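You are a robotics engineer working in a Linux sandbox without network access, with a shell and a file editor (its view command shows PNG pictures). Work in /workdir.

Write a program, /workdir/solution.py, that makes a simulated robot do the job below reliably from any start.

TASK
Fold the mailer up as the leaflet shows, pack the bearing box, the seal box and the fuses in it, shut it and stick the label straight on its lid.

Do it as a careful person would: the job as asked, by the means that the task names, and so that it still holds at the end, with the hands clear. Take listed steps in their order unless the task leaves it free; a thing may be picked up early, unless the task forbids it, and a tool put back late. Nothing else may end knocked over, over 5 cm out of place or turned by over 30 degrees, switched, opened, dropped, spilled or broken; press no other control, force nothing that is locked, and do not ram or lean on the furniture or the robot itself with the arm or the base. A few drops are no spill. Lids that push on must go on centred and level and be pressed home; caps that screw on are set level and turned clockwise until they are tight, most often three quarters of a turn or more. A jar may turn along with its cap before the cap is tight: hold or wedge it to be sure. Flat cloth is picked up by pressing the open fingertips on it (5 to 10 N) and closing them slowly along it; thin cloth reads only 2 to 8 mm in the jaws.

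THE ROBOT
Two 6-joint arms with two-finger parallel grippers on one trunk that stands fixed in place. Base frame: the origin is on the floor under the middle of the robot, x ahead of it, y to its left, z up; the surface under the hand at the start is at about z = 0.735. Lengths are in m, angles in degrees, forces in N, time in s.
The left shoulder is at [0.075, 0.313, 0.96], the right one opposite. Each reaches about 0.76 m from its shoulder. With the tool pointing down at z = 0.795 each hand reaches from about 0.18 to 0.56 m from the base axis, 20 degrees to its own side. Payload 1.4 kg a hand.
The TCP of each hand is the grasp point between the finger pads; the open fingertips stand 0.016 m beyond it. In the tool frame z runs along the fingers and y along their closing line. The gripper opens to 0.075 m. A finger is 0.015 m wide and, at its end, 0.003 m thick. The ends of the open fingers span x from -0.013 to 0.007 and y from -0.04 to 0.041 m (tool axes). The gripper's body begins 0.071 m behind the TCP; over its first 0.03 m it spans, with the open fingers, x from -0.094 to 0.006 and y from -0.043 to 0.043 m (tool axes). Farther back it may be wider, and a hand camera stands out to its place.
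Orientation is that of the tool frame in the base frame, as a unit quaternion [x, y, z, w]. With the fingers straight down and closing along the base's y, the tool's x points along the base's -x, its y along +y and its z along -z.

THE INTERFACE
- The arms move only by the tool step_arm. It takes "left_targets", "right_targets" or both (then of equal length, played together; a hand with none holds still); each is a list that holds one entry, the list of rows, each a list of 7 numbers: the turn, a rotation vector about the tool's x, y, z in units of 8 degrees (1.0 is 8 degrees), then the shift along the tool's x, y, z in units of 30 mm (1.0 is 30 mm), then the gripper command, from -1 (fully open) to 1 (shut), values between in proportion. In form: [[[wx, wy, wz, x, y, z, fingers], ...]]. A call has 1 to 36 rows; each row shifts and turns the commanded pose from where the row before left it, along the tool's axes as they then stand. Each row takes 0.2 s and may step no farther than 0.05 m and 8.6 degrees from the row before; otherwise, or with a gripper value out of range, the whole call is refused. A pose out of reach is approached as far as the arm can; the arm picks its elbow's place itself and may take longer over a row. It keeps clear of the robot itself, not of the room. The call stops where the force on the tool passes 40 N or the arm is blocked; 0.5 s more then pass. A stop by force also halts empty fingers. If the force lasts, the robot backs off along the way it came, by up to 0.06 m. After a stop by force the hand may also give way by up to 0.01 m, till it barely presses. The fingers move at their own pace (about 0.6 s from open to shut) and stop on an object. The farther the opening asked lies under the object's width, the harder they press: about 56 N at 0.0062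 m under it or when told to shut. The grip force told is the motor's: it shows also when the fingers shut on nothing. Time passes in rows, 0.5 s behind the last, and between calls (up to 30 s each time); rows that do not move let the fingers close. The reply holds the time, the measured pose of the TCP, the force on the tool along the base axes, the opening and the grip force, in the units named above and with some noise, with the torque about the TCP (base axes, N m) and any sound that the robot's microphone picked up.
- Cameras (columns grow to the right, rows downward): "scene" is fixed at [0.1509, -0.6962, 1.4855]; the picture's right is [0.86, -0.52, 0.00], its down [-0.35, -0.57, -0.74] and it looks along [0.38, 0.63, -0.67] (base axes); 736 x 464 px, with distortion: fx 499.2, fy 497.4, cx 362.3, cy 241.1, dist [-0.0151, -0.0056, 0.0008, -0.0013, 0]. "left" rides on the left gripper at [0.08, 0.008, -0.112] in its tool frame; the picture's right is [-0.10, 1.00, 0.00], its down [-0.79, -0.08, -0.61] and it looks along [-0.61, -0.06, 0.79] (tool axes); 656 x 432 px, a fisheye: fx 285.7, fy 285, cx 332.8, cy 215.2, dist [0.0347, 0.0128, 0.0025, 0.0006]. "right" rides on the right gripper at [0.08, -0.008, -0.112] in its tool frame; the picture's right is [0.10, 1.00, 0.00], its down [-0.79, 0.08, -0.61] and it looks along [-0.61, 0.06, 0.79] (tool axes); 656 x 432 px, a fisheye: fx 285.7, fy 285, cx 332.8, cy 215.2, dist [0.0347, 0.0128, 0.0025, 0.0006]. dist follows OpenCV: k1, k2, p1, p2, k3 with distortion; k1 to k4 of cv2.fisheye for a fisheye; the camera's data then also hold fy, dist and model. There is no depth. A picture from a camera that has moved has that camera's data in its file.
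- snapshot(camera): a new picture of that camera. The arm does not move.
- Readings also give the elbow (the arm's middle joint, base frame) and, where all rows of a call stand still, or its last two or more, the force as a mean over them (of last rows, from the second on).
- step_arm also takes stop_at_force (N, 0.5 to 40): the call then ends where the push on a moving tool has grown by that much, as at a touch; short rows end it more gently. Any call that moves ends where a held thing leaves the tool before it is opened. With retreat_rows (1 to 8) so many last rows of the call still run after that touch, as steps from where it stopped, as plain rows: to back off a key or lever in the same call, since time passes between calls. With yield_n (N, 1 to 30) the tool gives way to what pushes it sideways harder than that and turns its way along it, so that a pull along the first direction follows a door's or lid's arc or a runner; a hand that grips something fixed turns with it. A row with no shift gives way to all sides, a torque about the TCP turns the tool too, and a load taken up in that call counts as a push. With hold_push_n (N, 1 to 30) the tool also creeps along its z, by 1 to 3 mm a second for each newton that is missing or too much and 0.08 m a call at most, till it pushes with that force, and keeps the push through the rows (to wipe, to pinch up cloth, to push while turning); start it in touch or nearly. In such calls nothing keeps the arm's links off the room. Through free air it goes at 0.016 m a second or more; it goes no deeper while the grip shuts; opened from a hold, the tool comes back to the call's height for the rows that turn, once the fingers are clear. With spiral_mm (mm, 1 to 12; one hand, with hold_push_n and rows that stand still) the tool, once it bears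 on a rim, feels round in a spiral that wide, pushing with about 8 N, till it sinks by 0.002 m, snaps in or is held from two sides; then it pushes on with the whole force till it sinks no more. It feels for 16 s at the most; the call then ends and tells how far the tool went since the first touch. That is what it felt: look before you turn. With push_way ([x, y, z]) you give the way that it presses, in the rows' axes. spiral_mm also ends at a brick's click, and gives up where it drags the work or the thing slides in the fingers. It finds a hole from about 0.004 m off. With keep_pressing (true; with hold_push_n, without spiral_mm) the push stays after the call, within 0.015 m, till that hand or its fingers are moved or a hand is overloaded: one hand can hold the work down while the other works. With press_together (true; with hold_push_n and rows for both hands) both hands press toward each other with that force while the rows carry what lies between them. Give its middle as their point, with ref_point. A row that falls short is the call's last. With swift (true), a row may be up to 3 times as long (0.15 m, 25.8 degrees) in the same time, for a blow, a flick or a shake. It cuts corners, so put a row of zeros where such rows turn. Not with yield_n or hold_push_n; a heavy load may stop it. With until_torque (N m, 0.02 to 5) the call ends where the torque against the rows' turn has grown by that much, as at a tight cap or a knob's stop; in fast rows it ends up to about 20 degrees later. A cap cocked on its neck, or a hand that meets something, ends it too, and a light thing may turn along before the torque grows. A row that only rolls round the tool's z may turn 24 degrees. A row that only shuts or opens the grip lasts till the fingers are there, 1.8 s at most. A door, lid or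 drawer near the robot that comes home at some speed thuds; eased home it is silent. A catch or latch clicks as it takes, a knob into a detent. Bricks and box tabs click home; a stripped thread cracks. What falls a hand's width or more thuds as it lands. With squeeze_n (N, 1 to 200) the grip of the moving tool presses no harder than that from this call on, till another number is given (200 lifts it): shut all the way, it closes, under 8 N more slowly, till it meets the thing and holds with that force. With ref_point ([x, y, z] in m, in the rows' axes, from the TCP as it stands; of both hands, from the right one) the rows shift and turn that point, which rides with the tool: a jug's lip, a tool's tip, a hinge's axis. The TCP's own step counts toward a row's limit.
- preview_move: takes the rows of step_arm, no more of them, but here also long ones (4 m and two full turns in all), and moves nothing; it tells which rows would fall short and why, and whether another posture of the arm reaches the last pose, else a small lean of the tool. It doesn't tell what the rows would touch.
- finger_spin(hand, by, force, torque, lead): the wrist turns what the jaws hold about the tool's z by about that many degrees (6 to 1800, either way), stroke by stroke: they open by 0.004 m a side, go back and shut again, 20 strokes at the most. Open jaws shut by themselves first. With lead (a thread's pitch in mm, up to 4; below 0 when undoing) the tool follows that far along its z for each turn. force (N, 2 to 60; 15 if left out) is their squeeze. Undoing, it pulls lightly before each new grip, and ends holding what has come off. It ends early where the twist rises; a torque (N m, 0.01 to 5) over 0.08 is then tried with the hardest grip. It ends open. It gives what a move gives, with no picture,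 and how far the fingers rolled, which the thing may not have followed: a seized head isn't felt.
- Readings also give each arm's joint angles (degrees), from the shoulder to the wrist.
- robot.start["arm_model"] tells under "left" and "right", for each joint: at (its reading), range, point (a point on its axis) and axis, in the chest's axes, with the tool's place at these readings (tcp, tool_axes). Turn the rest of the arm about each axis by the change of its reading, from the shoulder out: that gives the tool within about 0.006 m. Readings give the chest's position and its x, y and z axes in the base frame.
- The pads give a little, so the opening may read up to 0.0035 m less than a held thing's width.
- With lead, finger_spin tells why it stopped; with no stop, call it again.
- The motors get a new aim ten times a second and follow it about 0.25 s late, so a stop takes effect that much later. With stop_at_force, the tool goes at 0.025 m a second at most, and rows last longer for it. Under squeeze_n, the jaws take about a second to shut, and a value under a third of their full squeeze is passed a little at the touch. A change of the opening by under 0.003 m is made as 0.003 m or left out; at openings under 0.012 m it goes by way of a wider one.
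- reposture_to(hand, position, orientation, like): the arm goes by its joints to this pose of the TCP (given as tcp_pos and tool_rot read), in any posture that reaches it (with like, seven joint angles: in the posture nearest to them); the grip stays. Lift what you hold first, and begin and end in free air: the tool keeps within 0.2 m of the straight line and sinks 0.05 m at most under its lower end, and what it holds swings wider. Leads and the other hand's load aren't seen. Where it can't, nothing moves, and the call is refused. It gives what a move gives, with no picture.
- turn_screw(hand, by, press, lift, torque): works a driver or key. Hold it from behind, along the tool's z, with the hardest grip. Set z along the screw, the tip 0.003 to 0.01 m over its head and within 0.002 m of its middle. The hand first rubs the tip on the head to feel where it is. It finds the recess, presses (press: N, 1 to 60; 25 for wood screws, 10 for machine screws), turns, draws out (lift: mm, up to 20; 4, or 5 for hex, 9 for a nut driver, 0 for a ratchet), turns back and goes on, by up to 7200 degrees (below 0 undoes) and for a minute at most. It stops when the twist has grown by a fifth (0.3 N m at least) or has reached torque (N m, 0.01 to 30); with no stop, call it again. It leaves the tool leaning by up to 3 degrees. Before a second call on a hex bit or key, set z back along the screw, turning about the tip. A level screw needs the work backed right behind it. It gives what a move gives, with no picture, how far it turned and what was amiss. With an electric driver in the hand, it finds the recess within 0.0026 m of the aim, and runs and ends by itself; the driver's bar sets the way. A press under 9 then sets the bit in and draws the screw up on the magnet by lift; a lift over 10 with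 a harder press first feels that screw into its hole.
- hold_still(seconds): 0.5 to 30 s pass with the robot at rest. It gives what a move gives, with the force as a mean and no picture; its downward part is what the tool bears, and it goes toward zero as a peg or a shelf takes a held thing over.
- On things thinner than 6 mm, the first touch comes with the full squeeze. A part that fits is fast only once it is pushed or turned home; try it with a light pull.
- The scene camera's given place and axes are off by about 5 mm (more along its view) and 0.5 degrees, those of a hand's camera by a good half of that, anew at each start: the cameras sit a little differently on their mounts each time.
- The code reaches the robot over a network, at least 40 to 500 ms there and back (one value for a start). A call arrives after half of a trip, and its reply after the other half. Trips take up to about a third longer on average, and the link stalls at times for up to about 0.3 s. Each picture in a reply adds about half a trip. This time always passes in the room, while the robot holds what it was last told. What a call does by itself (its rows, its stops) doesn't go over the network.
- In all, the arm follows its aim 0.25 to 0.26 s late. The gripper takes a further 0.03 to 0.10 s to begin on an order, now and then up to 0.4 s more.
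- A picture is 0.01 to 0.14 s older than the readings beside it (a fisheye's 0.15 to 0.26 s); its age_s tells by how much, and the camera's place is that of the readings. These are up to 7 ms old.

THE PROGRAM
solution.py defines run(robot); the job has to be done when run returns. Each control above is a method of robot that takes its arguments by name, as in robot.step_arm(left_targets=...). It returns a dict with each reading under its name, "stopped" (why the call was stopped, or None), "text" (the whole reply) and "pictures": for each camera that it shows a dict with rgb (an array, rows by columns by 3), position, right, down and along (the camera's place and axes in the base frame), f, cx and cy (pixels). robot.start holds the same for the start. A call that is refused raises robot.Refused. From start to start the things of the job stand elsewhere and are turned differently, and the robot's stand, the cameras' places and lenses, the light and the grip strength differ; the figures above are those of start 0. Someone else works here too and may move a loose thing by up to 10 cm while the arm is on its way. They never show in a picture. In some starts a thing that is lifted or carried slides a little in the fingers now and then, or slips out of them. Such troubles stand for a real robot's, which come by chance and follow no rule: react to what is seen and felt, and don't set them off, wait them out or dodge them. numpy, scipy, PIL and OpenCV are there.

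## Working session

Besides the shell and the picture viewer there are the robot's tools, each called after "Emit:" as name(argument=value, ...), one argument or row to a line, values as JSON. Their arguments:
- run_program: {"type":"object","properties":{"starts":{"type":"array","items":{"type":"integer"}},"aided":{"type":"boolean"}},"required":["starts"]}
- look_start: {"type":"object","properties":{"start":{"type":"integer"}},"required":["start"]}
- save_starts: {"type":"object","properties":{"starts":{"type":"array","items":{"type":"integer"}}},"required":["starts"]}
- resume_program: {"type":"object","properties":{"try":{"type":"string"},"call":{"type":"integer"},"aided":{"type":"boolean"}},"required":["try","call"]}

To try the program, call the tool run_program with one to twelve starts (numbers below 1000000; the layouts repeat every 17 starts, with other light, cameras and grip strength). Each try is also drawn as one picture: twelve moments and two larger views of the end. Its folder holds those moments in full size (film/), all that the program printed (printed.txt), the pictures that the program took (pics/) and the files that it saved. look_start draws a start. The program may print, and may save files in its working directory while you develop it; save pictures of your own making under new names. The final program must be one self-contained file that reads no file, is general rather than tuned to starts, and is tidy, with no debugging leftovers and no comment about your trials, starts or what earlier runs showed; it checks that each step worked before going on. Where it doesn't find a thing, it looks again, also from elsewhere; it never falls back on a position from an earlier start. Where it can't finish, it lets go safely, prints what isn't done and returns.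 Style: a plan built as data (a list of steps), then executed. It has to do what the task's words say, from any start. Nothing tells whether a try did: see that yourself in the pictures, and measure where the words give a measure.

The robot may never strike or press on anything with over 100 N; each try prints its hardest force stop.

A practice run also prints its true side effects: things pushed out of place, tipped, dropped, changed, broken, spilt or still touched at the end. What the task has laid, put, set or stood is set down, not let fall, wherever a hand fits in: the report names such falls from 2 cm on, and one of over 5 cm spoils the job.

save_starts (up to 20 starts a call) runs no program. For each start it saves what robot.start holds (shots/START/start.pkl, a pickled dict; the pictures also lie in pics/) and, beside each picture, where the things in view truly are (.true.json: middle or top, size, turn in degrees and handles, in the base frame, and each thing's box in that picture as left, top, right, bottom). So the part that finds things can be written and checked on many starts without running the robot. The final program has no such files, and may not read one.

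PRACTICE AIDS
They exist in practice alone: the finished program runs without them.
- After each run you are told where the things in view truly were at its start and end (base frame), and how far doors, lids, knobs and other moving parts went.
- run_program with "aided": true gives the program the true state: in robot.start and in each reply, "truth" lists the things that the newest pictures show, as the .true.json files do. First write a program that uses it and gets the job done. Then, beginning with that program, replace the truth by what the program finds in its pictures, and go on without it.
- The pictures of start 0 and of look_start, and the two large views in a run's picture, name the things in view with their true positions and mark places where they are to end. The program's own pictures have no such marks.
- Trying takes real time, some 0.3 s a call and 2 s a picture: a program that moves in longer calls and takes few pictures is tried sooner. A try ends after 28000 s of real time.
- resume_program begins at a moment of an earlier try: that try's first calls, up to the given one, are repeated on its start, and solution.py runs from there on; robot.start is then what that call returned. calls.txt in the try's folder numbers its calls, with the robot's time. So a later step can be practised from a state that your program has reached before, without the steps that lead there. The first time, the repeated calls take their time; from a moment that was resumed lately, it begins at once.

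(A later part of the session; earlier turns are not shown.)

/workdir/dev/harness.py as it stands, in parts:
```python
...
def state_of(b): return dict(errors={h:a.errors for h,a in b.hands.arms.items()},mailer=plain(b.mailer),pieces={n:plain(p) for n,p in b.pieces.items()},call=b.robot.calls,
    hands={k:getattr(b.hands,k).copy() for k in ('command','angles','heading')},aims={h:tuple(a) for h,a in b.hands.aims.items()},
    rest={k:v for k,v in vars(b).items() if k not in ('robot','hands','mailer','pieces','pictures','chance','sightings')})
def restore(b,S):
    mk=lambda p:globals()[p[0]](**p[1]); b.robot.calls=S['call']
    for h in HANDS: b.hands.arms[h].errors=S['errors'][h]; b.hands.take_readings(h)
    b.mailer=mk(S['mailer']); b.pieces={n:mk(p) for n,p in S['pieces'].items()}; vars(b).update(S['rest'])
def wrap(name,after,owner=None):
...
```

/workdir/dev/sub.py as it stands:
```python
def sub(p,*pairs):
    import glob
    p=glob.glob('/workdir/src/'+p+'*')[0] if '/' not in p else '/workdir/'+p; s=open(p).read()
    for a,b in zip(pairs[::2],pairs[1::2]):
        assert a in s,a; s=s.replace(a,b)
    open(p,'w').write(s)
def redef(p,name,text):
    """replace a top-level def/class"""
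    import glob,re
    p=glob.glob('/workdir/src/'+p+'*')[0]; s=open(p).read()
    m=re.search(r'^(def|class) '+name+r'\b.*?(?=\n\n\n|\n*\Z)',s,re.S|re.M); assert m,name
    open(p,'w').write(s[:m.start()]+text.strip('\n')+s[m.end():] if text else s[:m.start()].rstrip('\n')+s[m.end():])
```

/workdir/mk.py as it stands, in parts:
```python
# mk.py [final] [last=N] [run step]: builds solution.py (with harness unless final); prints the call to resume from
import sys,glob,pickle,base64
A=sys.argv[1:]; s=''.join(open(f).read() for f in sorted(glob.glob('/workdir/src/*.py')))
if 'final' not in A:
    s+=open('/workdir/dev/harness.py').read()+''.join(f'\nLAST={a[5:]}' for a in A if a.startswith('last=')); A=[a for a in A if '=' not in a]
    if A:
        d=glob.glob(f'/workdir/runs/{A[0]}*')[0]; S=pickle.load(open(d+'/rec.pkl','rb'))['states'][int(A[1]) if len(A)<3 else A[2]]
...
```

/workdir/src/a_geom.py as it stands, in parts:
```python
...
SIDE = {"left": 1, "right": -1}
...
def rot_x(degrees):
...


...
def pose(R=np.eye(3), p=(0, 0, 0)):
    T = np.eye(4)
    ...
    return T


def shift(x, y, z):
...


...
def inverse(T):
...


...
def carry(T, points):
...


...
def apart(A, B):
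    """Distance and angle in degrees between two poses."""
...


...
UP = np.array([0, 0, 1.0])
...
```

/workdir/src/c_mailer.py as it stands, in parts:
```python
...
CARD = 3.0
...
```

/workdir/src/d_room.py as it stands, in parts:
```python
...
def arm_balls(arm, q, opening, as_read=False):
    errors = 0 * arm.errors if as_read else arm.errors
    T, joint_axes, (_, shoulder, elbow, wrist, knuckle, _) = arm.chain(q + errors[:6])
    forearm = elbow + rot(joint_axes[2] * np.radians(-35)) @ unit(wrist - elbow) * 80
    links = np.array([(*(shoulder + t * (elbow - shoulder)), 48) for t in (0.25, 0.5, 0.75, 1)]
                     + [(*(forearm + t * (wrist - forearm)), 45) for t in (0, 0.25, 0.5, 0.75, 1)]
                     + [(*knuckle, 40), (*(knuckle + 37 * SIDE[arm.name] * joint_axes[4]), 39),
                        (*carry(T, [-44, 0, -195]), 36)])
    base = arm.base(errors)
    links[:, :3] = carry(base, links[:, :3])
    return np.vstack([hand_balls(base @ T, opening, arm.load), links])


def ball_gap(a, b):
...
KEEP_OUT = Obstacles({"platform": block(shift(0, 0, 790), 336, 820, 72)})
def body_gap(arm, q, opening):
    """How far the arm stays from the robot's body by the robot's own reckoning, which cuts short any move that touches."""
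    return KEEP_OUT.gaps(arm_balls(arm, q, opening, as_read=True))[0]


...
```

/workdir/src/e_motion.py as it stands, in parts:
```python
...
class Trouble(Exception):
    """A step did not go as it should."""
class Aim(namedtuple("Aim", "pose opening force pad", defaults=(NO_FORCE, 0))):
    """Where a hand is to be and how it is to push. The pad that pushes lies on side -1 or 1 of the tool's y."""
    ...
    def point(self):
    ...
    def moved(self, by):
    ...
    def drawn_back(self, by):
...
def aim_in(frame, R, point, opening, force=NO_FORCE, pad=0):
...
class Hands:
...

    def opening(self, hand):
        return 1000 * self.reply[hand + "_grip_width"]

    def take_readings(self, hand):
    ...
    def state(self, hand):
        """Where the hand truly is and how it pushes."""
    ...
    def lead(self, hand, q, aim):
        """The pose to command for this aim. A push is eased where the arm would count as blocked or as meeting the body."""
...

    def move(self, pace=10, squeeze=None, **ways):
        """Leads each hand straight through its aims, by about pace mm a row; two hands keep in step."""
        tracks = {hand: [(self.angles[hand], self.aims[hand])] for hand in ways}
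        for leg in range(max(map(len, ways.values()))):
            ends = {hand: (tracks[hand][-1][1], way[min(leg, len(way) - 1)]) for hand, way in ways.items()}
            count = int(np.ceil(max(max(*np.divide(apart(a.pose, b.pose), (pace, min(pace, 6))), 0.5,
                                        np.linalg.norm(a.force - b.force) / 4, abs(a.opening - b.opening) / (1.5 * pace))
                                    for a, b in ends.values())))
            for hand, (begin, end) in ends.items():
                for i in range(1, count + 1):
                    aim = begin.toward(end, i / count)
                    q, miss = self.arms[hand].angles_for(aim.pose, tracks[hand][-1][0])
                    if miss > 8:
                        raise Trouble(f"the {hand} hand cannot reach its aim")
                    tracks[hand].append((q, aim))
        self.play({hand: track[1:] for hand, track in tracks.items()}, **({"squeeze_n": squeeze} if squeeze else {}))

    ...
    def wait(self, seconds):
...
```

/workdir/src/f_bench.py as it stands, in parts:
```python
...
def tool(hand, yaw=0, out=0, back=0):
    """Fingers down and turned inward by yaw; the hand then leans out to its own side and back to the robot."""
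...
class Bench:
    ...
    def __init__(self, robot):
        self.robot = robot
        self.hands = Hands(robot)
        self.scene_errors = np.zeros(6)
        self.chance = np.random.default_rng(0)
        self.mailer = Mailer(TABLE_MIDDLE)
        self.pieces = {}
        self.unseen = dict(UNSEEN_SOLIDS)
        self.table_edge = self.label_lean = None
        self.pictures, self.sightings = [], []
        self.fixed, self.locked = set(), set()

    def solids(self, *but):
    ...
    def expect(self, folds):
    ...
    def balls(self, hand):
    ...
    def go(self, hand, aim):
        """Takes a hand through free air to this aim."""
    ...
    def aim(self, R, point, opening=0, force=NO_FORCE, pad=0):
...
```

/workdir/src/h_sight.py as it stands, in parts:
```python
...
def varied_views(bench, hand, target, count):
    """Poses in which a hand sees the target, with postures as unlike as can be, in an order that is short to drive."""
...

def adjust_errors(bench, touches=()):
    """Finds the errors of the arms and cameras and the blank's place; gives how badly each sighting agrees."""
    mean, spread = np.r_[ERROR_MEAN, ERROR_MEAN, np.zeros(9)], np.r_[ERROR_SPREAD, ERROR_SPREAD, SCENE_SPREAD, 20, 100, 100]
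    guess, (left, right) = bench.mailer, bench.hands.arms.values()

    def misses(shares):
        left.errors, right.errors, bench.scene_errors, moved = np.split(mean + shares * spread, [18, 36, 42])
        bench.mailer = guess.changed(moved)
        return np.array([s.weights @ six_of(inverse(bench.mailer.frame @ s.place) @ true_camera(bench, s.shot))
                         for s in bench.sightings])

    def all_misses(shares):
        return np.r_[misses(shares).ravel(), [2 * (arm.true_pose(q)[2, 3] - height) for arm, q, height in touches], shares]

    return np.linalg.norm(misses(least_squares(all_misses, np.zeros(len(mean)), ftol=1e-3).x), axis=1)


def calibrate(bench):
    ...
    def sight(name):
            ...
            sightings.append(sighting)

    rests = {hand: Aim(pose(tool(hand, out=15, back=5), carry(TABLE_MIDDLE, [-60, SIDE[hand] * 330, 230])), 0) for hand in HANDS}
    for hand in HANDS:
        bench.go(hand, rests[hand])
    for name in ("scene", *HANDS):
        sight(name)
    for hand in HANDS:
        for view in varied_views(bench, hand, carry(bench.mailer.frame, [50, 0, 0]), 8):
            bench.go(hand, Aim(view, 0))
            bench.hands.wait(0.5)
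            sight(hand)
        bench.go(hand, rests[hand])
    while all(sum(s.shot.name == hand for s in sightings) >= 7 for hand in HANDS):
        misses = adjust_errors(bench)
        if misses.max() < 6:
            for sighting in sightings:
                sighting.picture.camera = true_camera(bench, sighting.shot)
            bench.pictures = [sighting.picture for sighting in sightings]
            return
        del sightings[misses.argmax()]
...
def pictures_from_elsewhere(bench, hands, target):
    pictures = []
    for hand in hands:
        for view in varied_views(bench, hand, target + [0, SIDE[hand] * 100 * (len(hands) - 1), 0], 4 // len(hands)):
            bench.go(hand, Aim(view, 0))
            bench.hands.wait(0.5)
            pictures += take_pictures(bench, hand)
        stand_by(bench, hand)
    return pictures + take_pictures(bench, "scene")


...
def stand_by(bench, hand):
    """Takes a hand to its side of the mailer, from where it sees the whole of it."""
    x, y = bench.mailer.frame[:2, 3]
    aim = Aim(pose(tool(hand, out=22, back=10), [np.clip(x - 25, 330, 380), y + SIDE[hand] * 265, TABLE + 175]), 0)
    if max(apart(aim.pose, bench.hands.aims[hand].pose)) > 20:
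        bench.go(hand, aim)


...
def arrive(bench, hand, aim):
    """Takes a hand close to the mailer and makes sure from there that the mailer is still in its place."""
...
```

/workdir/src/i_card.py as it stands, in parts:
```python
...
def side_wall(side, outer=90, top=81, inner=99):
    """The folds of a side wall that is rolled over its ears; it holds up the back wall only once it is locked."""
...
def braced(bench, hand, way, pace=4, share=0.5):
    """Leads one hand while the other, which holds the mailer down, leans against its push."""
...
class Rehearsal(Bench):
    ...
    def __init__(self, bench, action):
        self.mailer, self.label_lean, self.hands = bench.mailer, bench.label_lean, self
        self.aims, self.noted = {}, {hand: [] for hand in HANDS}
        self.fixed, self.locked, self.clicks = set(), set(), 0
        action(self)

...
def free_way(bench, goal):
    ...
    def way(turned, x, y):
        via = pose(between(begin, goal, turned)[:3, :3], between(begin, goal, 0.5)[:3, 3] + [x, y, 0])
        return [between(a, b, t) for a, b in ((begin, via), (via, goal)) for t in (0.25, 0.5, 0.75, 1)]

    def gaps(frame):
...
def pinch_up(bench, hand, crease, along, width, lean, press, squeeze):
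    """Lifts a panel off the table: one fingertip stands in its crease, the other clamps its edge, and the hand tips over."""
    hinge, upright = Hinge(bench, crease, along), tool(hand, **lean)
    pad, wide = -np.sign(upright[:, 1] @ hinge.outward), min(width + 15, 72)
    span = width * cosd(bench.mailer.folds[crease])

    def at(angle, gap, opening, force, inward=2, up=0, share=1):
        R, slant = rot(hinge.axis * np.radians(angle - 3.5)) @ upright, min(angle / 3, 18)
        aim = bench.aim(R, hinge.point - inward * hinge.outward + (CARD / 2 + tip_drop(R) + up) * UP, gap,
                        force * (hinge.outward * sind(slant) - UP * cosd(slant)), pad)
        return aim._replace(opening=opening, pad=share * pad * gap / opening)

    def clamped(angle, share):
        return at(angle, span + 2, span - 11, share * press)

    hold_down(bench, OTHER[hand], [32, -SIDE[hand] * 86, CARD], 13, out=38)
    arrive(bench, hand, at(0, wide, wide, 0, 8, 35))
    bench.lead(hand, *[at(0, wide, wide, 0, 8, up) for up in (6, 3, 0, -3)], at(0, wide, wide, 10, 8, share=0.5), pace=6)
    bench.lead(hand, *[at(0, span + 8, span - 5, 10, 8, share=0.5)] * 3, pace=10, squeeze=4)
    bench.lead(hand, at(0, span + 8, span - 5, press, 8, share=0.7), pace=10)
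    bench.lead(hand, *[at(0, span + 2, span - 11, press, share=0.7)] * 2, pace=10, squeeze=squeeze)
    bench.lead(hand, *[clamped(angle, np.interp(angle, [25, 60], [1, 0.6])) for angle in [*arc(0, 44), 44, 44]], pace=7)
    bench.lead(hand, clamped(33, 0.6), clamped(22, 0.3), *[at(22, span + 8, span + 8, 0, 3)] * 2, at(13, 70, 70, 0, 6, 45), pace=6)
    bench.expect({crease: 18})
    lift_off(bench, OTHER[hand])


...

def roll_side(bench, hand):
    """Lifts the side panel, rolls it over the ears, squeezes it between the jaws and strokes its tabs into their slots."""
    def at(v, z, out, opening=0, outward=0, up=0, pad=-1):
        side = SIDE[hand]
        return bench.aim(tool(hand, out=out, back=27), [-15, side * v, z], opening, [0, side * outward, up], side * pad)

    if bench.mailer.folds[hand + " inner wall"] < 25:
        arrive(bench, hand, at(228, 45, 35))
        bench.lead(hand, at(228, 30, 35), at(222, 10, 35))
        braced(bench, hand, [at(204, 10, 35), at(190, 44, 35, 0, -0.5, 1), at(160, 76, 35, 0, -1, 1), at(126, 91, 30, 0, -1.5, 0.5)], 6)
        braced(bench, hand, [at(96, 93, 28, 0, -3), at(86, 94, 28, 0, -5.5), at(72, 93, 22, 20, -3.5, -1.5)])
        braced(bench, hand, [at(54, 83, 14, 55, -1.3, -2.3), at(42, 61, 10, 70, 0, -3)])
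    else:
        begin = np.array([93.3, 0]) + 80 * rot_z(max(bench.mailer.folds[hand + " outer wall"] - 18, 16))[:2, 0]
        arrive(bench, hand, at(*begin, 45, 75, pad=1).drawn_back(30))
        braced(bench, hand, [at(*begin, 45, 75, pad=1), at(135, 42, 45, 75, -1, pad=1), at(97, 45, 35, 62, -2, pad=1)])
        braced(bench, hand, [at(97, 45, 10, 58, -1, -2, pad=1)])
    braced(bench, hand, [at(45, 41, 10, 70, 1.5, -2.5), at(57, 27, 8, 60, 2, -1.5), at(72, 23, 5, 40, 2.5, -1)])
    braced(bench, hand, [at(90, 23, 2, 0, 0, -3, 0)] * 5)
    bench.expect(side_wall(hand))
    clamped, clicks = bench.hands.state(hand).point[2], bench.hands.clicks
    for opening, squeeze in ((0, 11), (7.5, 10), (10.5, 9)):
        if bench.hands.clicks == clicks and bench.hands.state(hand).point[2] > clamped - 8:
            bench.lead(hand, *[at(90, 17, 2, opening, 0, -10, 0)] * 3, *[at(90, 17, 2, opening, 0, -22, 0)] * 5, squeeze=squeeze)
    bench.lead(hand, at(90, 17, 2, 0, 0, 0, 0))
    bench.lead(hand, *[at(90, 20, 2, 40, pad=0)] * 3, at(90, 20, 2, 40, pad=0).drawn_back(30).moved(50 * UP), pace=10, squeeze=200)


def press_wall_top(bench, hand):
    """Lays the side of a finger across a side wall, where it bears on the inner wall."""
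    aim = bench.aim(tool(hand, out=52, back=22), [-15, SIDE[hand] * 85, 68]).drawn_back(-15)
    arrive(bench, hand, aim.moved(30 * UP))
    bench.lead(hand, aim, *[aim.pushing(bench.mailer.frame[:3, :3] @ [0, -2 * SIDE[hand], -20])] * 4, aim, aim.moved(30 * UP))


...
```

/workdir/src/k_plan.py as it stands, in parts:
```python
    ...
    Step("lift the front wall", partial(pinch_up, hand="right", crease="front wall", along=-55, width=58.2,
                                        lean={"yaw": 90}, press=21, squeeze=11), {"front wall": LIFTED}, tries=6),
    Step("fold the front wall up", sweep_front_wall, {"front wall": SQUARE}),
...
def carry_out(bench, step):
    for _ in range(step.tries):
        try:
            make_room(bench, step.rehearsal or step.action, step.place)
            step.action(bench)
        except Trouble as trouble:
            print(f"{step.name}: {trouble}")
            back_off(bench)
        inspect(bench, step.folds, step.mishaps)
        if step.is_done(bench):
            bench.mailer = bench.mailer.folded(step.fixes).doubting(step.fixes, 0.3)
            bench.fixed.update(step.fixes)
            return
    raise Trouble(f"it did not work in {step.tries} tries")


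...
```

```bash
cd /workdir && export OMP_NUM_THREADS=1 OPENBLAS_NUM_THREADS=1 && cat dev/sub.py && cat > tmp/p1.py <<'E'
import sys; sys.path.insert(0,'dev')
from sub import *
sub('d_',"for t in (0.25, 0.5, 0.75, 1)]\n                     + [(*(forearm","for t in (0, 0.25, 0.5, 0.75, 1)]\n                     + [(*(forearm",
'''    return KEEP_OUT.gaps(arm_balls(arm, q, opening, as_read=True))[0]''',
'''    balls = arm_balls(arm, q, opening, as_read=True)
    hand, upper_arm = balls[:-13], balls[-13:-8]
    return min(KEEP_OUT.gaps(balls)[0], ball_gap(hand, upper_arm) - 30)''')
sub('h_','''        for view in varied_views(bench, hand, carry(bench.mailer.frame, [50, 0, 0]), 8):
            bench.go(hand, Aim(view, 0))
            bench.hands.wait(0.5)
            sight(hand)
''','''        for _ in tour_views(bench, hand, carry(bench.mailer.frame, [50, 0, 0]), 8):
            sight(hand)
''','''        for view in varied_views(bench, hand, target + [0, SIDE[hand] * 100 * (len(hands) - 1), 0], 4 // len(hands)):
            bench.go(hand, Aim(view, 0))
            bench.hands.wait(0.5)
''','''        for _ in tour_views(bench, hand, target + [0, SIDE[hand] * 100 * (len(hands) - 1), 0], 4 // len(hands)):
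''','''def adjust_errors(''','''def tour_views(bench, hand, target, count):
    """Brings a hand to rest at one view after the other, leaving out any that it cannot get to."""
    for view in varied_views(bench, hand, target, count):
        with suppress(Trouble):
            bench.go(hand, Aim(view, 0))
            bench.hands.wait(0.5)
            yield view


def adjust_errors(''','''    if max(apart(aim.pose, bench.hands.aims[hand].pose)) > 20:
        bench.go(hand, aim)
''','''    for choice in (aim, aim.moved([20, 60 * SIDE[hand], 30])):
        with suppress(Trouble):
            if max(apart(choice.pose, bench.hands.aims[hand].pose)) > 20:
                bench.go(hand, choice)
            return
''')
sub('f_',"        self.fixed, self.locked = set(), set()\n","        self.fixed, self.locked, self.attempt = set(), set(), 0\n")
sub('i_',"self.fixed, self.locked, self.clicks = set(), set(), 0","self.fixed, self.locked, self.attempt, self.clicks = set(), set(), 0, 0",
"pace=10, squeeze=squeeze)","pace=10,\n               squeeze=squeeze * (1, 1.25, 1.5, 0.85)[bench.attempt % 4])",
"    def opening(self, hand):\n        return CARD\n","    def opening(self, hand):\n        return 3 * CARD\n")
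redef('i_','roll_side','''def roll_side(bench, hand):
    """Lifts the side panel and rolls it over the ears. The fingertip stays near the wall's top, so that both its creases bend."""
    side = SIDE[hand]

    def at(v, z, out, opening=0, outward=0, up=0, pad=-1, wall=90):
        foot = shift(0, side * 93.3, 0)
        frame = bench.mailer.frame @ foot @ pose(rot_x(side * (wall - 90))) @ inverse(foot)
        return aim_in(frame, tool(hand, out=out, back=27), [-15, side * v, z], opening, [0, side * outward, up], side * pad)

    if bench.mailer.folds[hand + " inner wall"] + bench.mailer.folds[hand + " wall top"] < 40:
        arrive(bench, hand, at(228, 45, 35))
        bench.lead(hand, at(228, 30, 35), at(222, 10, 35))
        braced(bench, hand, [at(204, 10, 35), at(190, 44, 35, 0, -0.5, 1), at(160, 76, 35, 0, -1, 1), at(126, 91, 30, 0, -1.5, 0.5)], 6)
        braced(bench, hand, [at(96, 93, 28, 0, -3), at(86, 92, 28, 0, -5.5), at(76, 85, 24, 20, -4, -3)])
        braced(bench, hand, [at(69, 73, 20, 50, -2.5, -5), at(67, 58, 15, 50, -1, -6)])
    else:
        wall = np.clip(bench.mailer.folds[hand + " outer wall"], 45, 80)
        arrive(bench, hand, at(64, 115, 10, 54, wall=wall))
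        bench.lead(hand, at(64, 60, 10, 54, 0, -1, wall=wall))
        braced(bench, hand, [at(64, 58, 12, 36, -1, -1, wall=wall), at(65, 56, 15, 34, -2.5, -2)])
    braced(bench, hand, [at(66, 54, 14, 34, -1, -6)])
    bench.hands.wait(3)
    braced(bench, hand, [at(66, 44, 10, 32, 0, -5), at(67, 33, 8, 31, 0, -3), at(72, 26, 5, 25, 0, -2)])
    braced(bench, hand, [at(90, 26, 2, 0, 0, -3, 0)] * 3)
    if bench.hands.opening(hand) > 13:
        raise Trouble("the side wall does not shut")
    bench.expect(side_wall(hand))
    clamped, clicks = bench.hands.state(hand).point[2], bench.hands.clicks
    for opening, squeeze in ((0, 12), (7.5, 11), (10.5, 9)):
        if bench.hands.clicks == clicks and bench.hands.state(hand).point[2] > clamped - 8:
            bench.lead(hand, *[at(90, 18, 2, opening, 2, -10, 0)] * 2, *[at(90, 18, 2, opening, 6, -23, 0)] * 5, squeeze=squeeze)
    bench.lead(hand, at(90, 17, 2, 0, 0, 0, 0))
    bench.lead(hand, *[at(90, 20, 2, 40, pad=0)] * 3, at(90, 20, 2, 60, pad=0).drawn_back(30).moved(50 * UP), pace=10, squeeze=200)
''')
sub('k_',"press=21, squeeze=11","press=22, squeeze=14","    for _ in range(step.tries):\n","    for bench.attempt in range(step.tries):\n")
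E
python tmp/p1.py && sed -i "s/'chance','sightings')/'chance','sightings','unseen')/; s/vars(b).update(S\['rest'\])/vars(b).update(S['rest'],unseen={})/" dev/harness.py && python dev/dry.py 0 1 | tail -5; python mk.py 069_start1 9 last=10
```

```text
def sub(p,*pairs):
    import glob
    p=glob.glob('/workdir/src/'+p+'*')[0] if '/' not in p else '/workdir/'+p; s=open(p).read()
    for a,b in zip(pairs[::2],pairs[1::2]):
        assert a in s,a; s=s.replace(a,b)
    open(p,'w').write(s)
def redef(p,name,text):
    """replace a top-level def/class"""
    import glob,re
    p=glob.glob('/workdir/src/'+p+'*')[0]; s=open(p).read()
    m=re.search(r'^(def|class) '+name+r'\b.*?(?=\n\n\n|\n*\Z)',s,re.S|re.M); assert m,name
    open(p,'w').write(s[:m.start()]+text.strip('\n')+s[m.end():] if text else s[:m.start()].rstrip('\n')+s[m.end():])
## 0 |3 @370,-65,0 |9 @420,-50,0 |10 @420,-20,0 |17 l:J4=2 |19 @410,-35,10 |20 @400,-50,0 T966
## 1 |0 @360,-65,-0 |9 @420,-65,0 |10 @410,-50,10 |14 @400,-50,0 |16 r:J4=5 |17 l:J4=5 |19 @410,-50,10 T975
069_start1 228
```

Emit:
resume_program(
  try="069_start1",
  call=228,
  aided=true,
)

```text
start 1: the program ran to its end; ended at 724 s after 69 calls; force stops 0; side effects: none; picture: runs/071_start1/film.png
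truly, at the start (base frame, m): mailer middle [0.297, -0.127, 0.736], turned -89.0 degrees; bearing box middle [0.47, 0.338, 0.753], turned -153.0 degrees; mailer inside top [0.301, -0.127, 0.738], turned -89.0 degrees; seal box middle [0.492, 0.255, 0.758], turned -164.0 degrees; fuses middle [0.514, 0.172, 0.755], turned -154.0 degrees; label middle [0.333, -0.483, 0.81], turned -59.0 degrees; mailer front wall middle [0.212, -0.129, 0.736], turned to 0.0 degrees (shut 90.0, open 0.0); mailer back wall middle [0.382, -0.125, 0.736], turned to -0.0 degrees (shut 90.0, open 0.0); mailer right outer wall middle [0.3, -0.25, 0.736], turned to -0.0 degrees (shut 90.0, open 0.0); mailer right front ear middle [0.215, -0.244, 0.736], turned to -0.0 degrees (shut 90.0, open 0.0); mailer right back ear middle [0.384, -0.24, 0.736], turned to 0.0 degrees (shut 90.0, open 0.0); mailer left outer wall middle [0.294, -0.005, 0.736], turned to -0.0 degrees (shut 90.0, open 0.0); mailer right wall top middle [0.3, -0.282, 0.736], turned to 0.0 degrees (shut 90.0, open 0.0); mailer left front ear middle [0.21, -0.014, 0.736], turned to -0.0 degrees (shut 90.0, open 0.0); mailer left back ear middle [0.378, -0.011, 0.736], turned to 0.0 degrees (shut 90.0, open 0.0); mailer left wall top middle [0.293, 0.028, 0.736], turned to 0.0 degrees (shut 90.0, open 0.0)
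truly, at the end (base frame, m): mailer middle [0.415, -0.039, 0.736], turned -91.0 degrees; bearing box middle [0.47, 0.338, 0.753], turned -153.0 degrees; mailer inside top [0.419, -0.039, 0.738], turned -91.0 degrees; seal box middle [0.492, 0.255, 0.758], turned -164.0 degrees; fuses middle [0.514, 0.172, 0.755], turned -154.0 degrees; label middle [0.333, -0.483, 0.81], turned -59.0 degrees; mailer right lid wing middle [0.471, -0.144, 0.85], turned to 0.0 degrees (shut 90.0, open 0.0); mailer left lid wing middle [0.476, 0.063, 0.85], turned to 0.4 degrees (shut 90.0, open 0.0); label feeder middle [0.37, -0.461, 0.772], turned -59.0 degrees; spares board middle [0.492, 0.255, 0.739], turned -157.0 degrees; mailer right wall top middle [0.412, -0.129, 0.795], turned to 85.1 degrees (shut 90.0, open 0.0); mailer left wall top middle [0.417, 0.051, 0.795], turned to 79.6 degrees (shut 90.0, open 0.0); mailer right outer wall middle [0.412, -0.133, 0.766], turned to 89.5 degrees (shut 90.0, open 0.0); mailer left outer wall middle [0.417, 0.054, 0.766], turned to 89.6 degrees (shut 90.0, open 0.0); mailer right inner wall middle [0.412, -0.125, 0.767], turned to 94.2 degrees (shut 90.0, open 0.0); mailer left inner wall middle [0.417, 0.047, 0.767], turned to 99.5 degrees (shut 90.0, open 0.0)
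truly, parts that move: mailer front wall turns from 90 (shut) to 0 (open) degrees: 0 at the start, 0 to 143.6 on the way, 88.9 at the end; mailer back wall turns from 90 (shut) to 0 (open) degrees: -0 at the start, -0 to 91.1 on the way, 88.9 at the end; mailer right outer wall turns from 90 (shut) to 0 (open) degrees: -0 at the start, -0 to 90.4 on the way, 89.5 at the end; mailer right front ear turns from 90 (shut) to 0 (open) degrees: -0 at the start, -19.9 to 153.9 on the way, 89.5 at the end; mailer right back ear turns from 90 (shut) to 0 (open) degrees: 0 at the start, -0.1 to 156.9 on the way, 89.5 at the end; mailer left outer wall turns from 90 (shut) to 0 (open) degrees: -0 at the start, -0.1 to 90.4 on the way, 89.6 at the end; mailer right wall top turns from 90 (shut) to 0 (open) degrees: 0 at the start, 0 to 98.2 on the way, 85.1 at the end; mailer left front ear turns from 90 (shut) to 0 (open) degrees: -0 at the start, -19.9 to 157.5 on the way, 89.5 at the end
reached all cpu 7
```

```bash
cd /workdir && ./lg 071; ./lgs 071 9 6; ./lgs 071 10 6
```

```text
== 071_start1
 glance[246] row=6(15) >>[256] !CLICKS insp[264] lfe=90(80) #9[264] @414,-65,-1 low=90 >>[289] !CLICKS insp[297] riw=94(77) rwt=85(45) #10[297] @419,-37,-1 row=90 

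[248] l-15,124,93 d0,-2,2 F0,-2,-1 w0.0 r36,-95,26 d-3,-2,-3 F1,1,-8 w2.1 lwt=7 row=5 low=69
[249] l-21,62,90 d-6,-14,5 F1,-2,-3 w20.0 r36,-95,26 d-2,-1,-3 F1,2,-9 w2.1 M-6,-1,3 liw=14 lwt=37 row=6 low=90
[250] l-22,59,61 d-7,-8,3 F1,0,-7 w50.6 r36,-95,26 d-2,-1,-3 F0,1,-7 w2.1 M-6,-1,3 liw=24 lwt=81 row=7 low=84
[251] l-20,65,47 d-5,-1,-7 F-1,1,-3 w32.0 r37,-95,26 d-2,-2,-4 F0,1,-7 w2.1 M-3,-1,2 liw=51 lwt=81 row=6 low=87
[253] l-17,70,26 d-2,-2,-0 F0,1,-1 w25.3 r37,-96,26 d-2,-3,-3 F0,0,-6 w2.1 M-3,-1,2 liw=68 lwt=90 row=6 low=89
[254] l-17,90,25 d-2,0,-1 F0,0,-2 w9.0 r37,-96,26 d-2,-3,-3 F0,0,-6 w2.1 M-4,-1,2 liw=108 lwt=72 row=6 low=90
[255] l-17,89,24 d-2,-1,6 F2,2,-14 w9.4 M-5,0,1 row=6
>[256] !CLICKS
[256] l-17,89,24 d-2,-1,6 F2,2,-14 w9.4 M-5,0,1 row=6
[257] l-16,90,24 d-1,0,7 F1,-1,-3 w9.4 M-5,0,1 row=6
[258] l-28,92,97 d0,1,0 F0,0,0 w60.3 row=6
[259] r12,-101,64 d1,0,0 F-2,0,2 w26.0
insp[264]
[264] @414,-65,-1 low=90 
[281] r-14,-221,10 d1,1,0 F0,-1,1 w0.0
[282] r-12,-123,95 d3,3,4 F0,2,-1 w0.0 l7,89,34 d3,-1,-0 F-1,0,-8 w8.7 rwt=12 row=68
[283] r-16,-63,91 d-1,13,6 F0,2,-4 w19.8 l7,88,34 d3,-2,-0 F-2,-1,-8 w8.7 riw=13 rwt=39 row=90
[284] r-18,-64,59 d-3,3,1 F1,1,-8 w50.1 l8,89,34 d4,-1,0 F-2,0,-7 w8.7 riw=23 rwt=87 row=80
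[285] r-16,-70,52 d-1,-4,-2 F1,2,-7 w31.7 l8,89,34 d3,-1,-0 F-2,0,-8 w8.7 riw=43 rwt=83 row=86
[287] r-17,-75,27 d-2,-3,1 F1,1,-4 w22.8 l8,89,34 d3,-1,-0 F-1,0,-8 w8.7 riw=61 rwt=98 row=89
[288] r-16,-93,26 d-1,-3,0 F1,1,-6 w8.5 l8,89,34 d4,-1,0 F-2,1,-8 w8.7 riw=110 rwt=70 row=90
>[289] !CLICKS
[289] r-21,-96,6 d-6,-6,-12 F-2,-6,-17 w9.2
[290] r-18,-95,7 d-3,-5,-10 F-2,0,5 w9.2
[291] r-27,-91,98 d2,0,1 F0,0,-2 w60.7
[292] l-19,92,72 d1,2,-3 F-2,1,4 w25.8
insp[297] riw=94 rwt=85
0[297] @419,-37,-1 row=90 
```

```bash
cd /workdir && python mk.py
```

```text
(no output)
```

Emit:
run_program(
  starts=[3,4,9,8],
  aided=true,
)

```text
start 3: the program ran to its end; ended at 1131 s after 460 calls; force stops 0; side effects: none; picture: runs/072_start3/film.png
truly, at the start (base frame, m): mailer middle [0.344, -0.024, 0.736], turned -75.0 degrees; bearing box middle [0.376, 0.42, 0.753], turned -172.0 degrees; mailer inside top [0.348, -0.023, 0.738], turned -75.0 degrees; seal box middle [0.37, 0.334, 0.758], turned 177.0 degrees; fuses middle [0.364, 0.249, 0.755], turned -173.0 degrees; label middle [0.329, -0.431, 0.81], turned -91.0 degrees; mailer front wall middle [0.262, -0.046, 0.736], turned to 0.0 degrees (shut 90.0, open 0.0); mailer right front ear middle [0.292, -0.157, 0.736], turned to -0.0 degrees (shut 90.0, open 0.0); mailer right outer wall middle [0.375, -0.143, 0.736], turned to -0.0 degrees (shut 90.0, open 0.0); mailer left front ear middle [0.233, 0.065, 0.736], turned to -0.0 degrees (shut 90.0, open 0.0); mailer left inner wall middle [0.296, 0.156, 0.736], turned to 0.0 degrees (shut 90.0, open 0.0); mailer right wall top middle [0.383, -0.174, 0.736], turned to 0.0 degrees (shut 90.0, open 0.0); mailer left wall top middle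 [0.304, 0.125, 0.736], turned to 0.0 degrees (shut 90.0, open 0.0); mailer back wall middle [0.427, -0.002, 0.736], turned to -0.0 degrees (shut 90.0, open 0.0); mailer left outer wall middle [0.313, 0.094, 0.736], turned to -0.0 degrees (shut 90.0, open 0.0); spares board middle [0.37, 0.334, 0.739], turned -176.0 degrees
truly, at the end (base frame, m): mailer middle [0.419, -0.031, 0.736], turned -100.0 degrees; bearing box middle [0.376, 0.42, 0.753], turned -172.0 degrees; mailer inside top [0.423, -0.032, 0.738], turned -100.0 degrees; seal box middle [0.37, 0.334, 0.758], turned 177.0 degrees; fuses middle [0.364, 0.249, 0.755], turned -173.0 degrees; label middle [0.329, -0.431, 0.81], turned -91.0 degrees; mailer left inner wall middle [0.445, 0.114, 0.78], turned to 82.4 degrees (shut 90.0, open 0.0); mailer right inner wall middle [0.386, -0.214, 0.749], turned to 0.1 degrees (shut 90.0, open 0.0); label feeder middle [0.372, -0.431, 0.772], turned -91.0 degrees; spares board middle [0.37, 0.334, 0.739], turned -176.0 degrees; mailer left wall top middle [0.446, 0.119, 0.751], turned to 11.5 degrees (shut 90.0, open 0.0); mailer right wall top middle [0.391, -0.183, 0.744], turned to 0.6 degrees (shut 90.0, open 0.0); mailer left front ear middle [0.4, 0.067, 0.767], turned to 80.9 degrees (shut 90.0, open 0.0); mailer right lid wing middle [0.531, -0.157, 0.821], turned to 0.1 degrees (shut 90.0, open 0.0); mailer left outer wall middle [0.44, 0.088, 0.743], turned to 13.1 degrees (shut 90.0, open 0.0); mailer right back ear middle [0.457, -0.134, 0.773], turned to 79.9 degrees (shut 90.0, open 0.0)
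truly, parts that move: mailer front wall turns from 90 (shut) to 0 (open) degrees: 0 at the start, 0 to 141.1 on the way, 81.8 at the end; mailer right front ear turns from 90 (shut) to 0 (open) degrees: -0 at the start, -13 to 155.1 on the way, 74.1 at the end; mailer right outer wall turns from 90 (shut) to 0 (open) degrees: -0 at the start, -0 to 39.3 on the way, 7.3 at the end; mailer left front ear turns from 90 (shut) to 0 (open) degrees: -0 at the start, -13 to 157.5 on the way, 80.9 at the end; mailer left inner wall turns from 90 (shut) to 0 (open) degrees: 0 at the start, 0 to 141.8 on the way, 82.4 at the end; mailer right wall top turns from 90 (shut) to 0 (open) degrees: 0 at the start, 0 to 1.3 on the way, 0.6 at the end; mailer left wall top turns from 90 (shut) to 0 (open) degrees: 0 at the start, -10.8 to 71.7 on the way, 11.5 at the end; mailer back wall turns from 90 (shut) to 0 (open) degrees: -0 at the start, -0 to 92.3 on the way, 48.5 at the end
reached 9 cpu 52

start 4: the program ran to its end; ended at 1308 s after 537 calls; force stops 0; side effects: none; picture: runs/072_start4/film.png
truly, at the start (base frame, m): mailer middle [0.356, -0.02, 0.736], turned -53.0 degrees; bearing box middle [0.319, 0.258, 0.753], turned -60.0 degrees; mailer inside top [0.359, -0.017, 0.738], turned -53.0 degrees; seal box middle [0.401, 0.284, 0.758], turned -71.0 degrees; fuses middle [0.483, 0.309, 0.755], turned -61.0 degrees; label middle [0.398, -0.489, 0.81], turned -67.0 degrees; mailer front wall middle [0.288, -0.071, 0.736], turned to 0.0 degrees (shut 90.0, open 0.0); mailer right front ear middle [0.358, -0.162, 0.736], turned to -0.0 degrees (shut 90.0, open 0.0); mailer right outer wall middle [0.43, -0.118, 0.736], turned to -0.0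 degrees (shut 90.0, open 0.0); mailer right wall top middle [0.449, -0.143, 0.736], turned to 0.0 degrees (shut 90.0, open 0.0); mailer right inner wall middle [0.468, -0.169, 0.736], turned to 0.0 degrees (shut 90.0, open 0.0); mailer left front ear middle [0.22, 0.021, 0.736], turned to -0.0 degrees (shut 90.0, open 0.0); mailer back wall middle [0.424, 0.032, 0.736], turned to -0.0 degrees (shut 90.0, open 0.0); mailer right back ear middle [0.492, -0.061, 0.736], turned to 0.0 degrees (shut 90.0, open 0.0); mailer left outer wall middle [0.282, 0.078, 0.736], turned to -0.0 degrees (shut 90.0, open 0.0); mailer left wall top middle [0.263, 0.104, 0.736], turned to 0.0 degrees (shut 90.0, open 0.0)
truly, at the end (base frame, m): mailer middle [0.418, -0.04, 0.736], turned -92.0 degrees; bearing box middle [0.319, 0.258, 0.753], turned -60.0 degrees; mailer inside top [0.422, -0.041, 0.738], turned -92.0 degrees; seal box middle [0.401, 0.284, 0.758], turned -71.0 degrees; fuses middle [0.483, 0.309, 0.755], turned -61.0 degrees; label middle [0.398, -0.489, 0.81], turned -67.0 degrees; spares board middle [0.401, 0.284, 0.739], turned -64.0 degrees; mailer right inner wall middle [0.41, -0.226, 0.748], turned to 0.3 degrees (shut 90.0, open 0.0); mailer left wall top middle [0.424, 0.09, 0.785], turned to 26.7 degrees (shut 90.0, open 0.0); mailer left inner wall middle [0.423, 0.065, 0.799], turned to 79.1 degrees (shut 90.0, open 0.0); mailer right wall top middle [0.412, -0.195, 0.744], turned to 0.6 degrees (shut 90.0, open 0.0); label feeder middle [0.437, -0.472, 0.772], turned -67.0 degrees; mailer left outer wall middle [0.423, 0.071, 0.759], turned to 50.8 degrees (shut 90.0, open 0.0); mailer left front ear middle [0.387, 0.054, 0.767], turned to 81.6 degrees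 (shut 90.0, open 0.0); mailer right front ear middle [0.379, -0.133, 0.767], turned to 80.1 degrees (shut 90.0, open 0.0); mailer right outer wall middle [0.413, -0.163, 0.74], turned to 6.6 degrees (shut 90.0, open 0.0)
truly, parts that move: mailer front wall turns from 90 (shut) to 0 (open) degrees: 0 at the start, 0 to 143.1 on the way, 83.8 at the end; mailer right front ear turns from 90 (shut) to 0 (open) degrees: -0 at the start, -18.6 to 156.5 on the way, 80.1 at the end; mailer right outer wall turns from 90 (shut) to 0 (open) degrees: -0 at the start, -0 to 39.8 on the way, 6.6 at the end; mailer right wall top turns from 90 (shut) to 0 (open) degrees: 0 at the start, 0 to 1.4 on the way, 0.6 at the end; mailer right inner wall turns from 90 (shut) to 0 (open) degrees: 0 at the start, 0 to 0.5 on the way, 0.3 at the end; mailer left front ear turns from 90 (shut) to 0 (open) degrees: -0 at the start, -18.6 to 157.4 on the way, 81.6 at the end; mailer back wall turns from 90 (shut) to 0 (open) degrees: -0 at the start, -0 to 92.4 on the way, 47.6 at the end; mailer right back ear turns from 90 (shut) to 0 (open) degrees: 0 at the start, 0 to 158.5 on the way, 77 at the end
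reached 9 cpu 65

start 9: the program ran to its end; ended at 1263 s after 465 calls; force stops 0; side effects: none; picture: runs/072_start9/film.png
truly, at the start (base frame, m): mailer middle [0.339, -0.245, 0.736], turned -114.0 degrees; bearing box middle [0.48, 0.079, 0.753], turned -15.0 degrees; mailer inside top [0.343, -0.247, 0.738], turned -114.0 degrees; seal box middle [0.519, 0.156, 0.758], turned -26.0 degrees; fuses middle [0.558, 0.232, 0.755], turned -16.0 degrees; label middle [0.373, -0.547, 0.81], turned -118.0 degrees; mailer front wall middle [0.261, -0.211, 0.736], turned to 0.0 degrees (shut 90.0, open 0.0); mailer back wall middle [0.418, -0.279, 0.736], turned to -0.0 degrees (shut 90.0, open 0.0); mailer left outer wall middle [0.388, -0.133, 0.736], turned to -0.0 degrees (shut 90.0, open 0.0); mailer left front ear middle [0.308, -0.106, 0.736], turned to -0.0 degrees (shut 90.0, open 0.0); mailer right outer wall middle [0.29, -0.357, 0.736], turned to -0.0 degrees (shut 90.0, open 0.0); mailer right front ear middle [0.216, -0.316, 0.736], turned to -0.0 degrees (shut 90.0, open 0.0); mailer left wall top middle [0.401, -0.103, 0.736], turned to 0.0 degrees (shut 90.0, open 0.0); mailer left back ear middle [0.462, -0.174, 0.736], turned to 0.0 degrees (shut 90.0, open 0.0); mailer right back ear middle [0.37, -0.384, 0.736], turned to 0.0 degrees (shut 90.0, open 0.0); mailer right wall top middle [0.277, -0.387, 0.736], turned to 0.0 degrees (shut 90.0, open 0.0)
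truly, at the end (base frame, m): mailer middle [0.364, -0.13, 0.736], turned -73.0 degrees; bearing box middle [0.48, 0.079, 0.753], turned -15.0 degrees; mailer inside top [0.368, -0.129, 0.738], turned -73.0 degrees; seal box middle [0.519, 0.156, 0.758], turned -26.0 degrees; fuses middle [0.558, 0.232, 0.755], turned -16.0 degrees; label middle [0.373, -0.547, 0.81], turned -118.0 degrees; mailer right inner wall middle [0.418, -0.308, 0.749], turned to 0.6 degrees (shut 90.0, open 0.0); mailer left lid wing middle [0.458, 0.006, 0.824], turned to 10.2 degrees (shut 90.0, open 0.0); mailer right wall top middle [0.409, -0.278, 0.744], turned to 0.6 degrees (shut 90.0, open 0.0); mailer right front ear middle [0.356, -0.235, 0.768], turned to 70.0 degrees (shut 90.0, open 0.0); mailer left wall top middle [0.327, -0.005, 0.785], turned to 16.6 degrees (shut 90.0, open 0.0); mailer left inner wall middle [0.333, -0.024, 0.806], turned to 72.4 degrees (shut 90.0, open 0.0); mailer right outer wall middle [0.4, -0.247, 0.74], turned to 7.3 degrees (shut 90.0, open 0.0); spares board middle [0.519, 0.156, 0.739], turned -19.0 degrees; mailer left back ear middle [0.392, -0.027, 0.774], turned to 88.7 degrees (shut 90.0, open 0.0); mailer right back ear middle [0.445, -0.202, 0.774], turned to 84.6 degrees (shut 90.0, open 0.0)
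truly, parts that move: mailer front wall turns from 90 (shut) to 0 (open) degrees: 0 at the start, 0 to 135.8 on the way, 79.9 at the end; mailer back wall turns from 90 (shut) to 0 (open) degrees: -0 at the start, -0 to 91.9 on the way, 48.8 at the end; mailer left outer wall turns from 90 (shut) to 0 (open) degrees: -0 at the start, -0 to 90.5 on the way, 51.3 at the end; mailer left front ear turns from 90 (shut) to 0 (open) degrees: -0 at the start, -2.7 to 156.5 on the way, 81.7 at the end; mailer right outer wall turns from 90 (shut) to 0 (open) degrees: -0 at the start, -0 to 33.5 on the way, 7.3 at the end; mailer right front ear turns from 90 (shut) to 0 (open) degrees: -0 at the start, -2.7 to 153.8 on the way, 70 at the end; mailer left wall top turns from 90 (shut) to 0 (open) degrees: 0 at the start, -2.1 to 61 on the way, 16.6 at the end; mailer left back ear turns from 90 (shut) to 0 (open) degrees: 0 at the start, 0 to 168 on the way, 88.7 at the end
reached 9 cpu 62

start 8: the program ran to its end; ended at 1152 s after 513 calls; force stops 1, the hardest at 40 N; side effects: none; picture: runs/072_start8/film.png
truly, at the start (base frame, m): mailer middle [0.331, -0.167, 0.736], turned -107.0 degrees; bearing box middle [0.31, 0.315, 0.753], turned -121.0 degrees; mailer inside top [0.335, -0.169, 0.738], turned -107.0 degrees; seal box middle [0.373, 0.257, 0.758], turned -132.0 degrees; fuses middle [0.436, 0.199, 0.755], turned -122.0 degrees; label middle [0.37, -0.475, 0.81], turned -72.0 degrees; mailer back wall middle [0.413, -0.193, 0.736], turned to -0.0 degrees (shut 90.0, open 0.0); mailer left outer wall middle [0.367, -0.051, 0.736], turned to -0.0 degrees (shut 90.0, open 0.0); mailer left back ear middle [0.445, -0.083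, 0.736], turned to 0.0 degrees (shut 90.0, open 0.0); mailer front wall middle [0.249, -0.142, 0.736], turned to 0.0 degrees (shut 90.0, open 0.0); mailer lid middle [0.493, -0.218, 0.736], turned to -0.0 degrees (shut 90.0, open 0.0); mailer right back ear middle [0.377, -0.302, 0.736], turned to 0.0 degrees (shut 90.0, open 0.0); mailer right outer wall middle [0.294, -0.284, 0.736], turned to -0.0 degrees (shut 90.0, open 0.0); mailer left wall top middle [0.377, -0.02, 0.736], turned to 0.0 degrees (shut 90.0, open 0.0); mailer left front ear middle [0.285, -0.033, 0.736], turned to -0.0 degrees (shut 90.0, open 0.0); mailer left lid wing middle [0.524, -0.119, 0.736], turned to 0.0 degrees (shut 90.0, open 0.0)
truly, at the end (base frame, m): mailer middle [0.524, -0.138, 0.736], turned -68.0 degrees; bearing box middle [0.511, -0.094, 0.747], turned -160.0 degrees; mailer inside top [0.528, -0.137, 0.738], turned -68.0 degrees; seal box middle [0.554, -0.152, 0.752], turned -158.0 degrees; fuses middle [0.51, -0.174, 0.749], turned -68.0 degrees; label middle [0.37, -0.475, 0.81], turned -72.0 degrees; label feeder middle [0.411, -0.462, 0.772], turned -72.0 degrees; spares board middle [0.373, 0.257, 0.739], turned -125.0 degrees; mailer left lid wing middle [0.496, -0.062, 0.82], turned to 93.3 degrees (shut 90.0, open 0.0); mailer left wall top middle [0.491, -0.054, 0.795], turned to 78.4 degrees (shut 90.0, open 0.0); mailer left outer wall middle [0.489, -0.051, 0.766], turned to 89.6 degrees (shut 90.0, open 0.0); mailer left inner wall middle [0.492, -0.058, 0.767], turned to 100.8 degrees (shut 90.0, open 0.0); mailer tuck flap middle [0.484, -0.154, 0.863], turned to 68.4 degrees (shut 90.0, open 0.0); mailer right lid wing middle [0.556, -0.212, 0.82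], turned to 93.3 degrees (shut 90.0, open 0.0); mailer right wall top middle [0.557, -0.222, 0.795], turned to 80.8 degrees (shut 90.0, open 0.0); mailer right outer wall middle [0.559, -0.225, 0.766], turned to 89.6 degrees (shut 90.0, open 0.0)
truly, parts that move: mailer back wall turns from 90 (shut) to 0 (open) degrees: -0 at the start, -0 to 91.5 on the way, 90.2 at the end; mailer left outer wall turns from 90 (shut) to 0 (open) degrees: -0 at the start, -0 to 90.4 on the way, 89.6 at the end; mailer left back ear turns from 90 (shut) to 0 (open) degrees: 0 at the start, 0 to 172 on the way, 89.5 at the end; mailer front wall turns from 90 (shut) to 0 (open) degrees: 0 at the start, 0 to 146.3 on the way, 89.4 at the end; mailer lid turns from 90 (shut) to 0 (open) degrees: -0 at the start, -4.9 to 75.6 on the way, 43.9 at the end; mailer right back ear turns from 90 (shut) to 0 (open) degrees: 0 at the start, 0 to 156.2 on the way, 89.5 at the end; mailer right outer wall turns from 90 (shut) to 0 (open) degrees: -0 at the start, -0 to 90.4 on the way, 89.6 at the end; mailer left wall top turns from 90 (shut) to 0 (open) degrees: 0 at the start, 0 to 80.7 on the way, 78.4 at the end
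reached 17 cpu 63
```

```bash
cd /workdir && ./lga 072
```

```text
== 072_start3
# survey[63] M12,2,1 dz0,1 edge 168 bb:1,-3,0,-1 >>[84] right OOR(row 1: body; 0.004 m and 1.0 degrees) #0 fw=18 #1 fw=82 #2 rbe=18 #3 rbe=82 #4 bw=42 lbe=87 #5 lfe=81 #6 rfe=80 #7 row=15 #8 low=15 gl[271] row=5(15) insp[290] lwt=36(45) gl[296] row=1(15) liw=68(58) lwt=36(45) !the side wall does not shut insp[309] liw=69(48) lwt=21(45) gl[311] lfe=81(92) liw=69(48) lwt=21(45) insp[319] liw=69(47) lwt=21(45) gl[325] liw=69(45) lwt=21(45) insp[342] liw=72(64) lwt=28(45) gl[348] liw=72(56) lwt=28(45) !the side wall does not shut insp[361] liw=75(0) lwt=12(0) gl[363] M1,-7,1 liw=75(0) lwt=12(0) insp[370] liw=75(-1) lwt=12(0) gl[376] liw=75(-4) lwt=12(0) insp[394] M-4,-2,-0 lwt=4(45) gl[400] lwt=4(45) insp[416] liw=79(49) lwt=12(45) gl[422] liw=79(48) lwt=12(45) insp[438] liw=81(51) lwt=12(45) gl[444] liw=81(51) lwt=11(45) insp[460] liw=82(52) lwt=12(45) # STOPPED it did not work in 8 tries 
== 072_start4
# survey[154] M1,1,0 dz-1,0 edge 228 f:-1,1,0,3 #0 fw=19 #1 fw=84 #2 rbe=18 #3 rbe=83 #4 bw=41 lbe=89 #5 lfe=81 #6 rfe=81 #7 row=16 #8 low=15 gl[336] row=4(14) insp[355] lfe=81(94) gl[361] row=4(11) lfe=81(95) liw=66(58) !the side wall does not shut insp[374] lwt=27(45) liw=78(59) gl[376] liw=78(61) insp[383] lwt=27(45) liw=77(66) gl[385] l=-10(-2) gl[389] row=1(11) lwt=27(45) liw=77(61) !the side wall does not shut insp[402] lwt=16(45) liw=77(54) gl[404] lwt=16(45) liw=77(53) insp[411] lwt=16(45) liw=77(52) gl[417] row=2(9) lwt=16(45) liw=77(49) !the side wall does not shut insp[430] lwt=16(45) gl[432] lwt=16(45) insp[439] lwt=16(45) liw=77(51) gl[445] row=1(9) lwt=16(45) liw=77(49) >>[447] STOP r14 (left): the held thing left the tool insp[463] lwt=25(45) liw=79(63) gl[469] row=0(8) lwt=25(45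) liw=79(59) !the side wall does not shut insp[482] lwt=18(45) liw=79(54) gl[488] lwt=18(45) liw=78(53) !the side wall does not shut insp[501] lwt=17(45) liw=78(70) gl[503] lwt=17(45) liw=78(70) insp[510] lwt=17(45) liw=78(53) gl[516] lwt=17(45) liw=78(52) >>[521] STOP r8 (left): the held thing left the tool >>[522] STOP r1 (left): the held thing left the tool insp[537] lwt=27(45) liw=79(66) # STOPPED it did not work in 8 tries 
== 072_start8
# survey[63] M5,5,1 dz0,0 edge 173 bb:0,-3,0,-1 #0 fw=19 #1 fw=85 #2 rbe=16 #3 rbe=81 #4 bw=41 lbe=90 #5 lfe=80 #6 rfe=80 #7 row=15 #8 low=15 gl[244] row=5(14) >>[255] STOP r4 (left): 40 N gl[266] lbe=90(77) lfe=90(77) insp[274] lfe=90(75) gl[276] lbe=90(76) lfe=90(78) >>[277] !CLICKS #9 low=90 >>[305] !CLICKS insp[313] riw=99(81) rwt=80(45) #10 row=90 #11 bb@6,40,11,-90 t0 saw[355] sb:1,-3,0,2 #12 sb@24,-26,16,-90 t0 saw[367] f:0,-3,0,-1 saw[369] f:-1,-3,0,-1 saw[385] f:-4,0,0,3 #13 f@-23,-30,13,0 t0 #14 rlw=94 #15 llw=94 #16 tf=51 >>[476] STOP r2 (right): the held thing left the tool gl[492] M3,-4,1 !the left hand has missed the card gl[500] M8,-22,1 !the mailer has moved insp[506] M-4,-3,0 gl[508] M15,-4,-8 l=59(43) tf=77(69) !the mailer has moved insp[513] M-4,-2,-0 # STOPPED it did not work in 4 tries 
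== 072_start9
# survey[63] M3,1,-0 dz0,-0 edge 173 sb:-3,-2,0,-0 f:-3,-2,0,1 l:3,-1,0,1 #0 fw=19 #1 fw=80 #2 rbe=17 #3 rbe=84 #4 bw=41 lbe=89 #5 lfe=82 #6 rfe=81 #7 row=12 #8 low=15 gl[285] row=4(12) >>[292] STOP r5 (left): the held thing left the tool >>[293] STOP r3 (left): the held thing left the tool insp[308] lwt=34(45) llw=7(-0) gl[314] row=3(11) lwt=34(45) !the side wall does not shut insp[327] llw=7(-0) gl[329] lwt=18(45) llw=7(-0) insp[337] lwt=18(45) liw=70(45) gl[343] lwt=18(45) liw=70(41) !the side wall does not shut insp[356] lwt=16(45) liw=70(43) gl[362] lwt=16(45) liw=70(41) >>[364] STOP r14 (left): the held thing left the tool insp[382] lwt=33(45) gl[388] lwt=33(45) liw=71(60) >>[393] STOP r8 (left): the held thing left the tool insp[408] lwt=34(45) gl[414] lwt=34(45) liw=72(61) !the side wall does not shut insp[427] lwt=17(45) liw=72(46) gl[433] lwt=17(45) liw=72(44) !the side wall does not shut insp[446] lwt=17(45) liw=72(46) gl[452] lwt=17(45) liw=72(44) !the side wall does not shut insp[465] lwt=17(-0) liw=72(-9) llw=10(2) # STOPPED it did not work in 8 tries 
```

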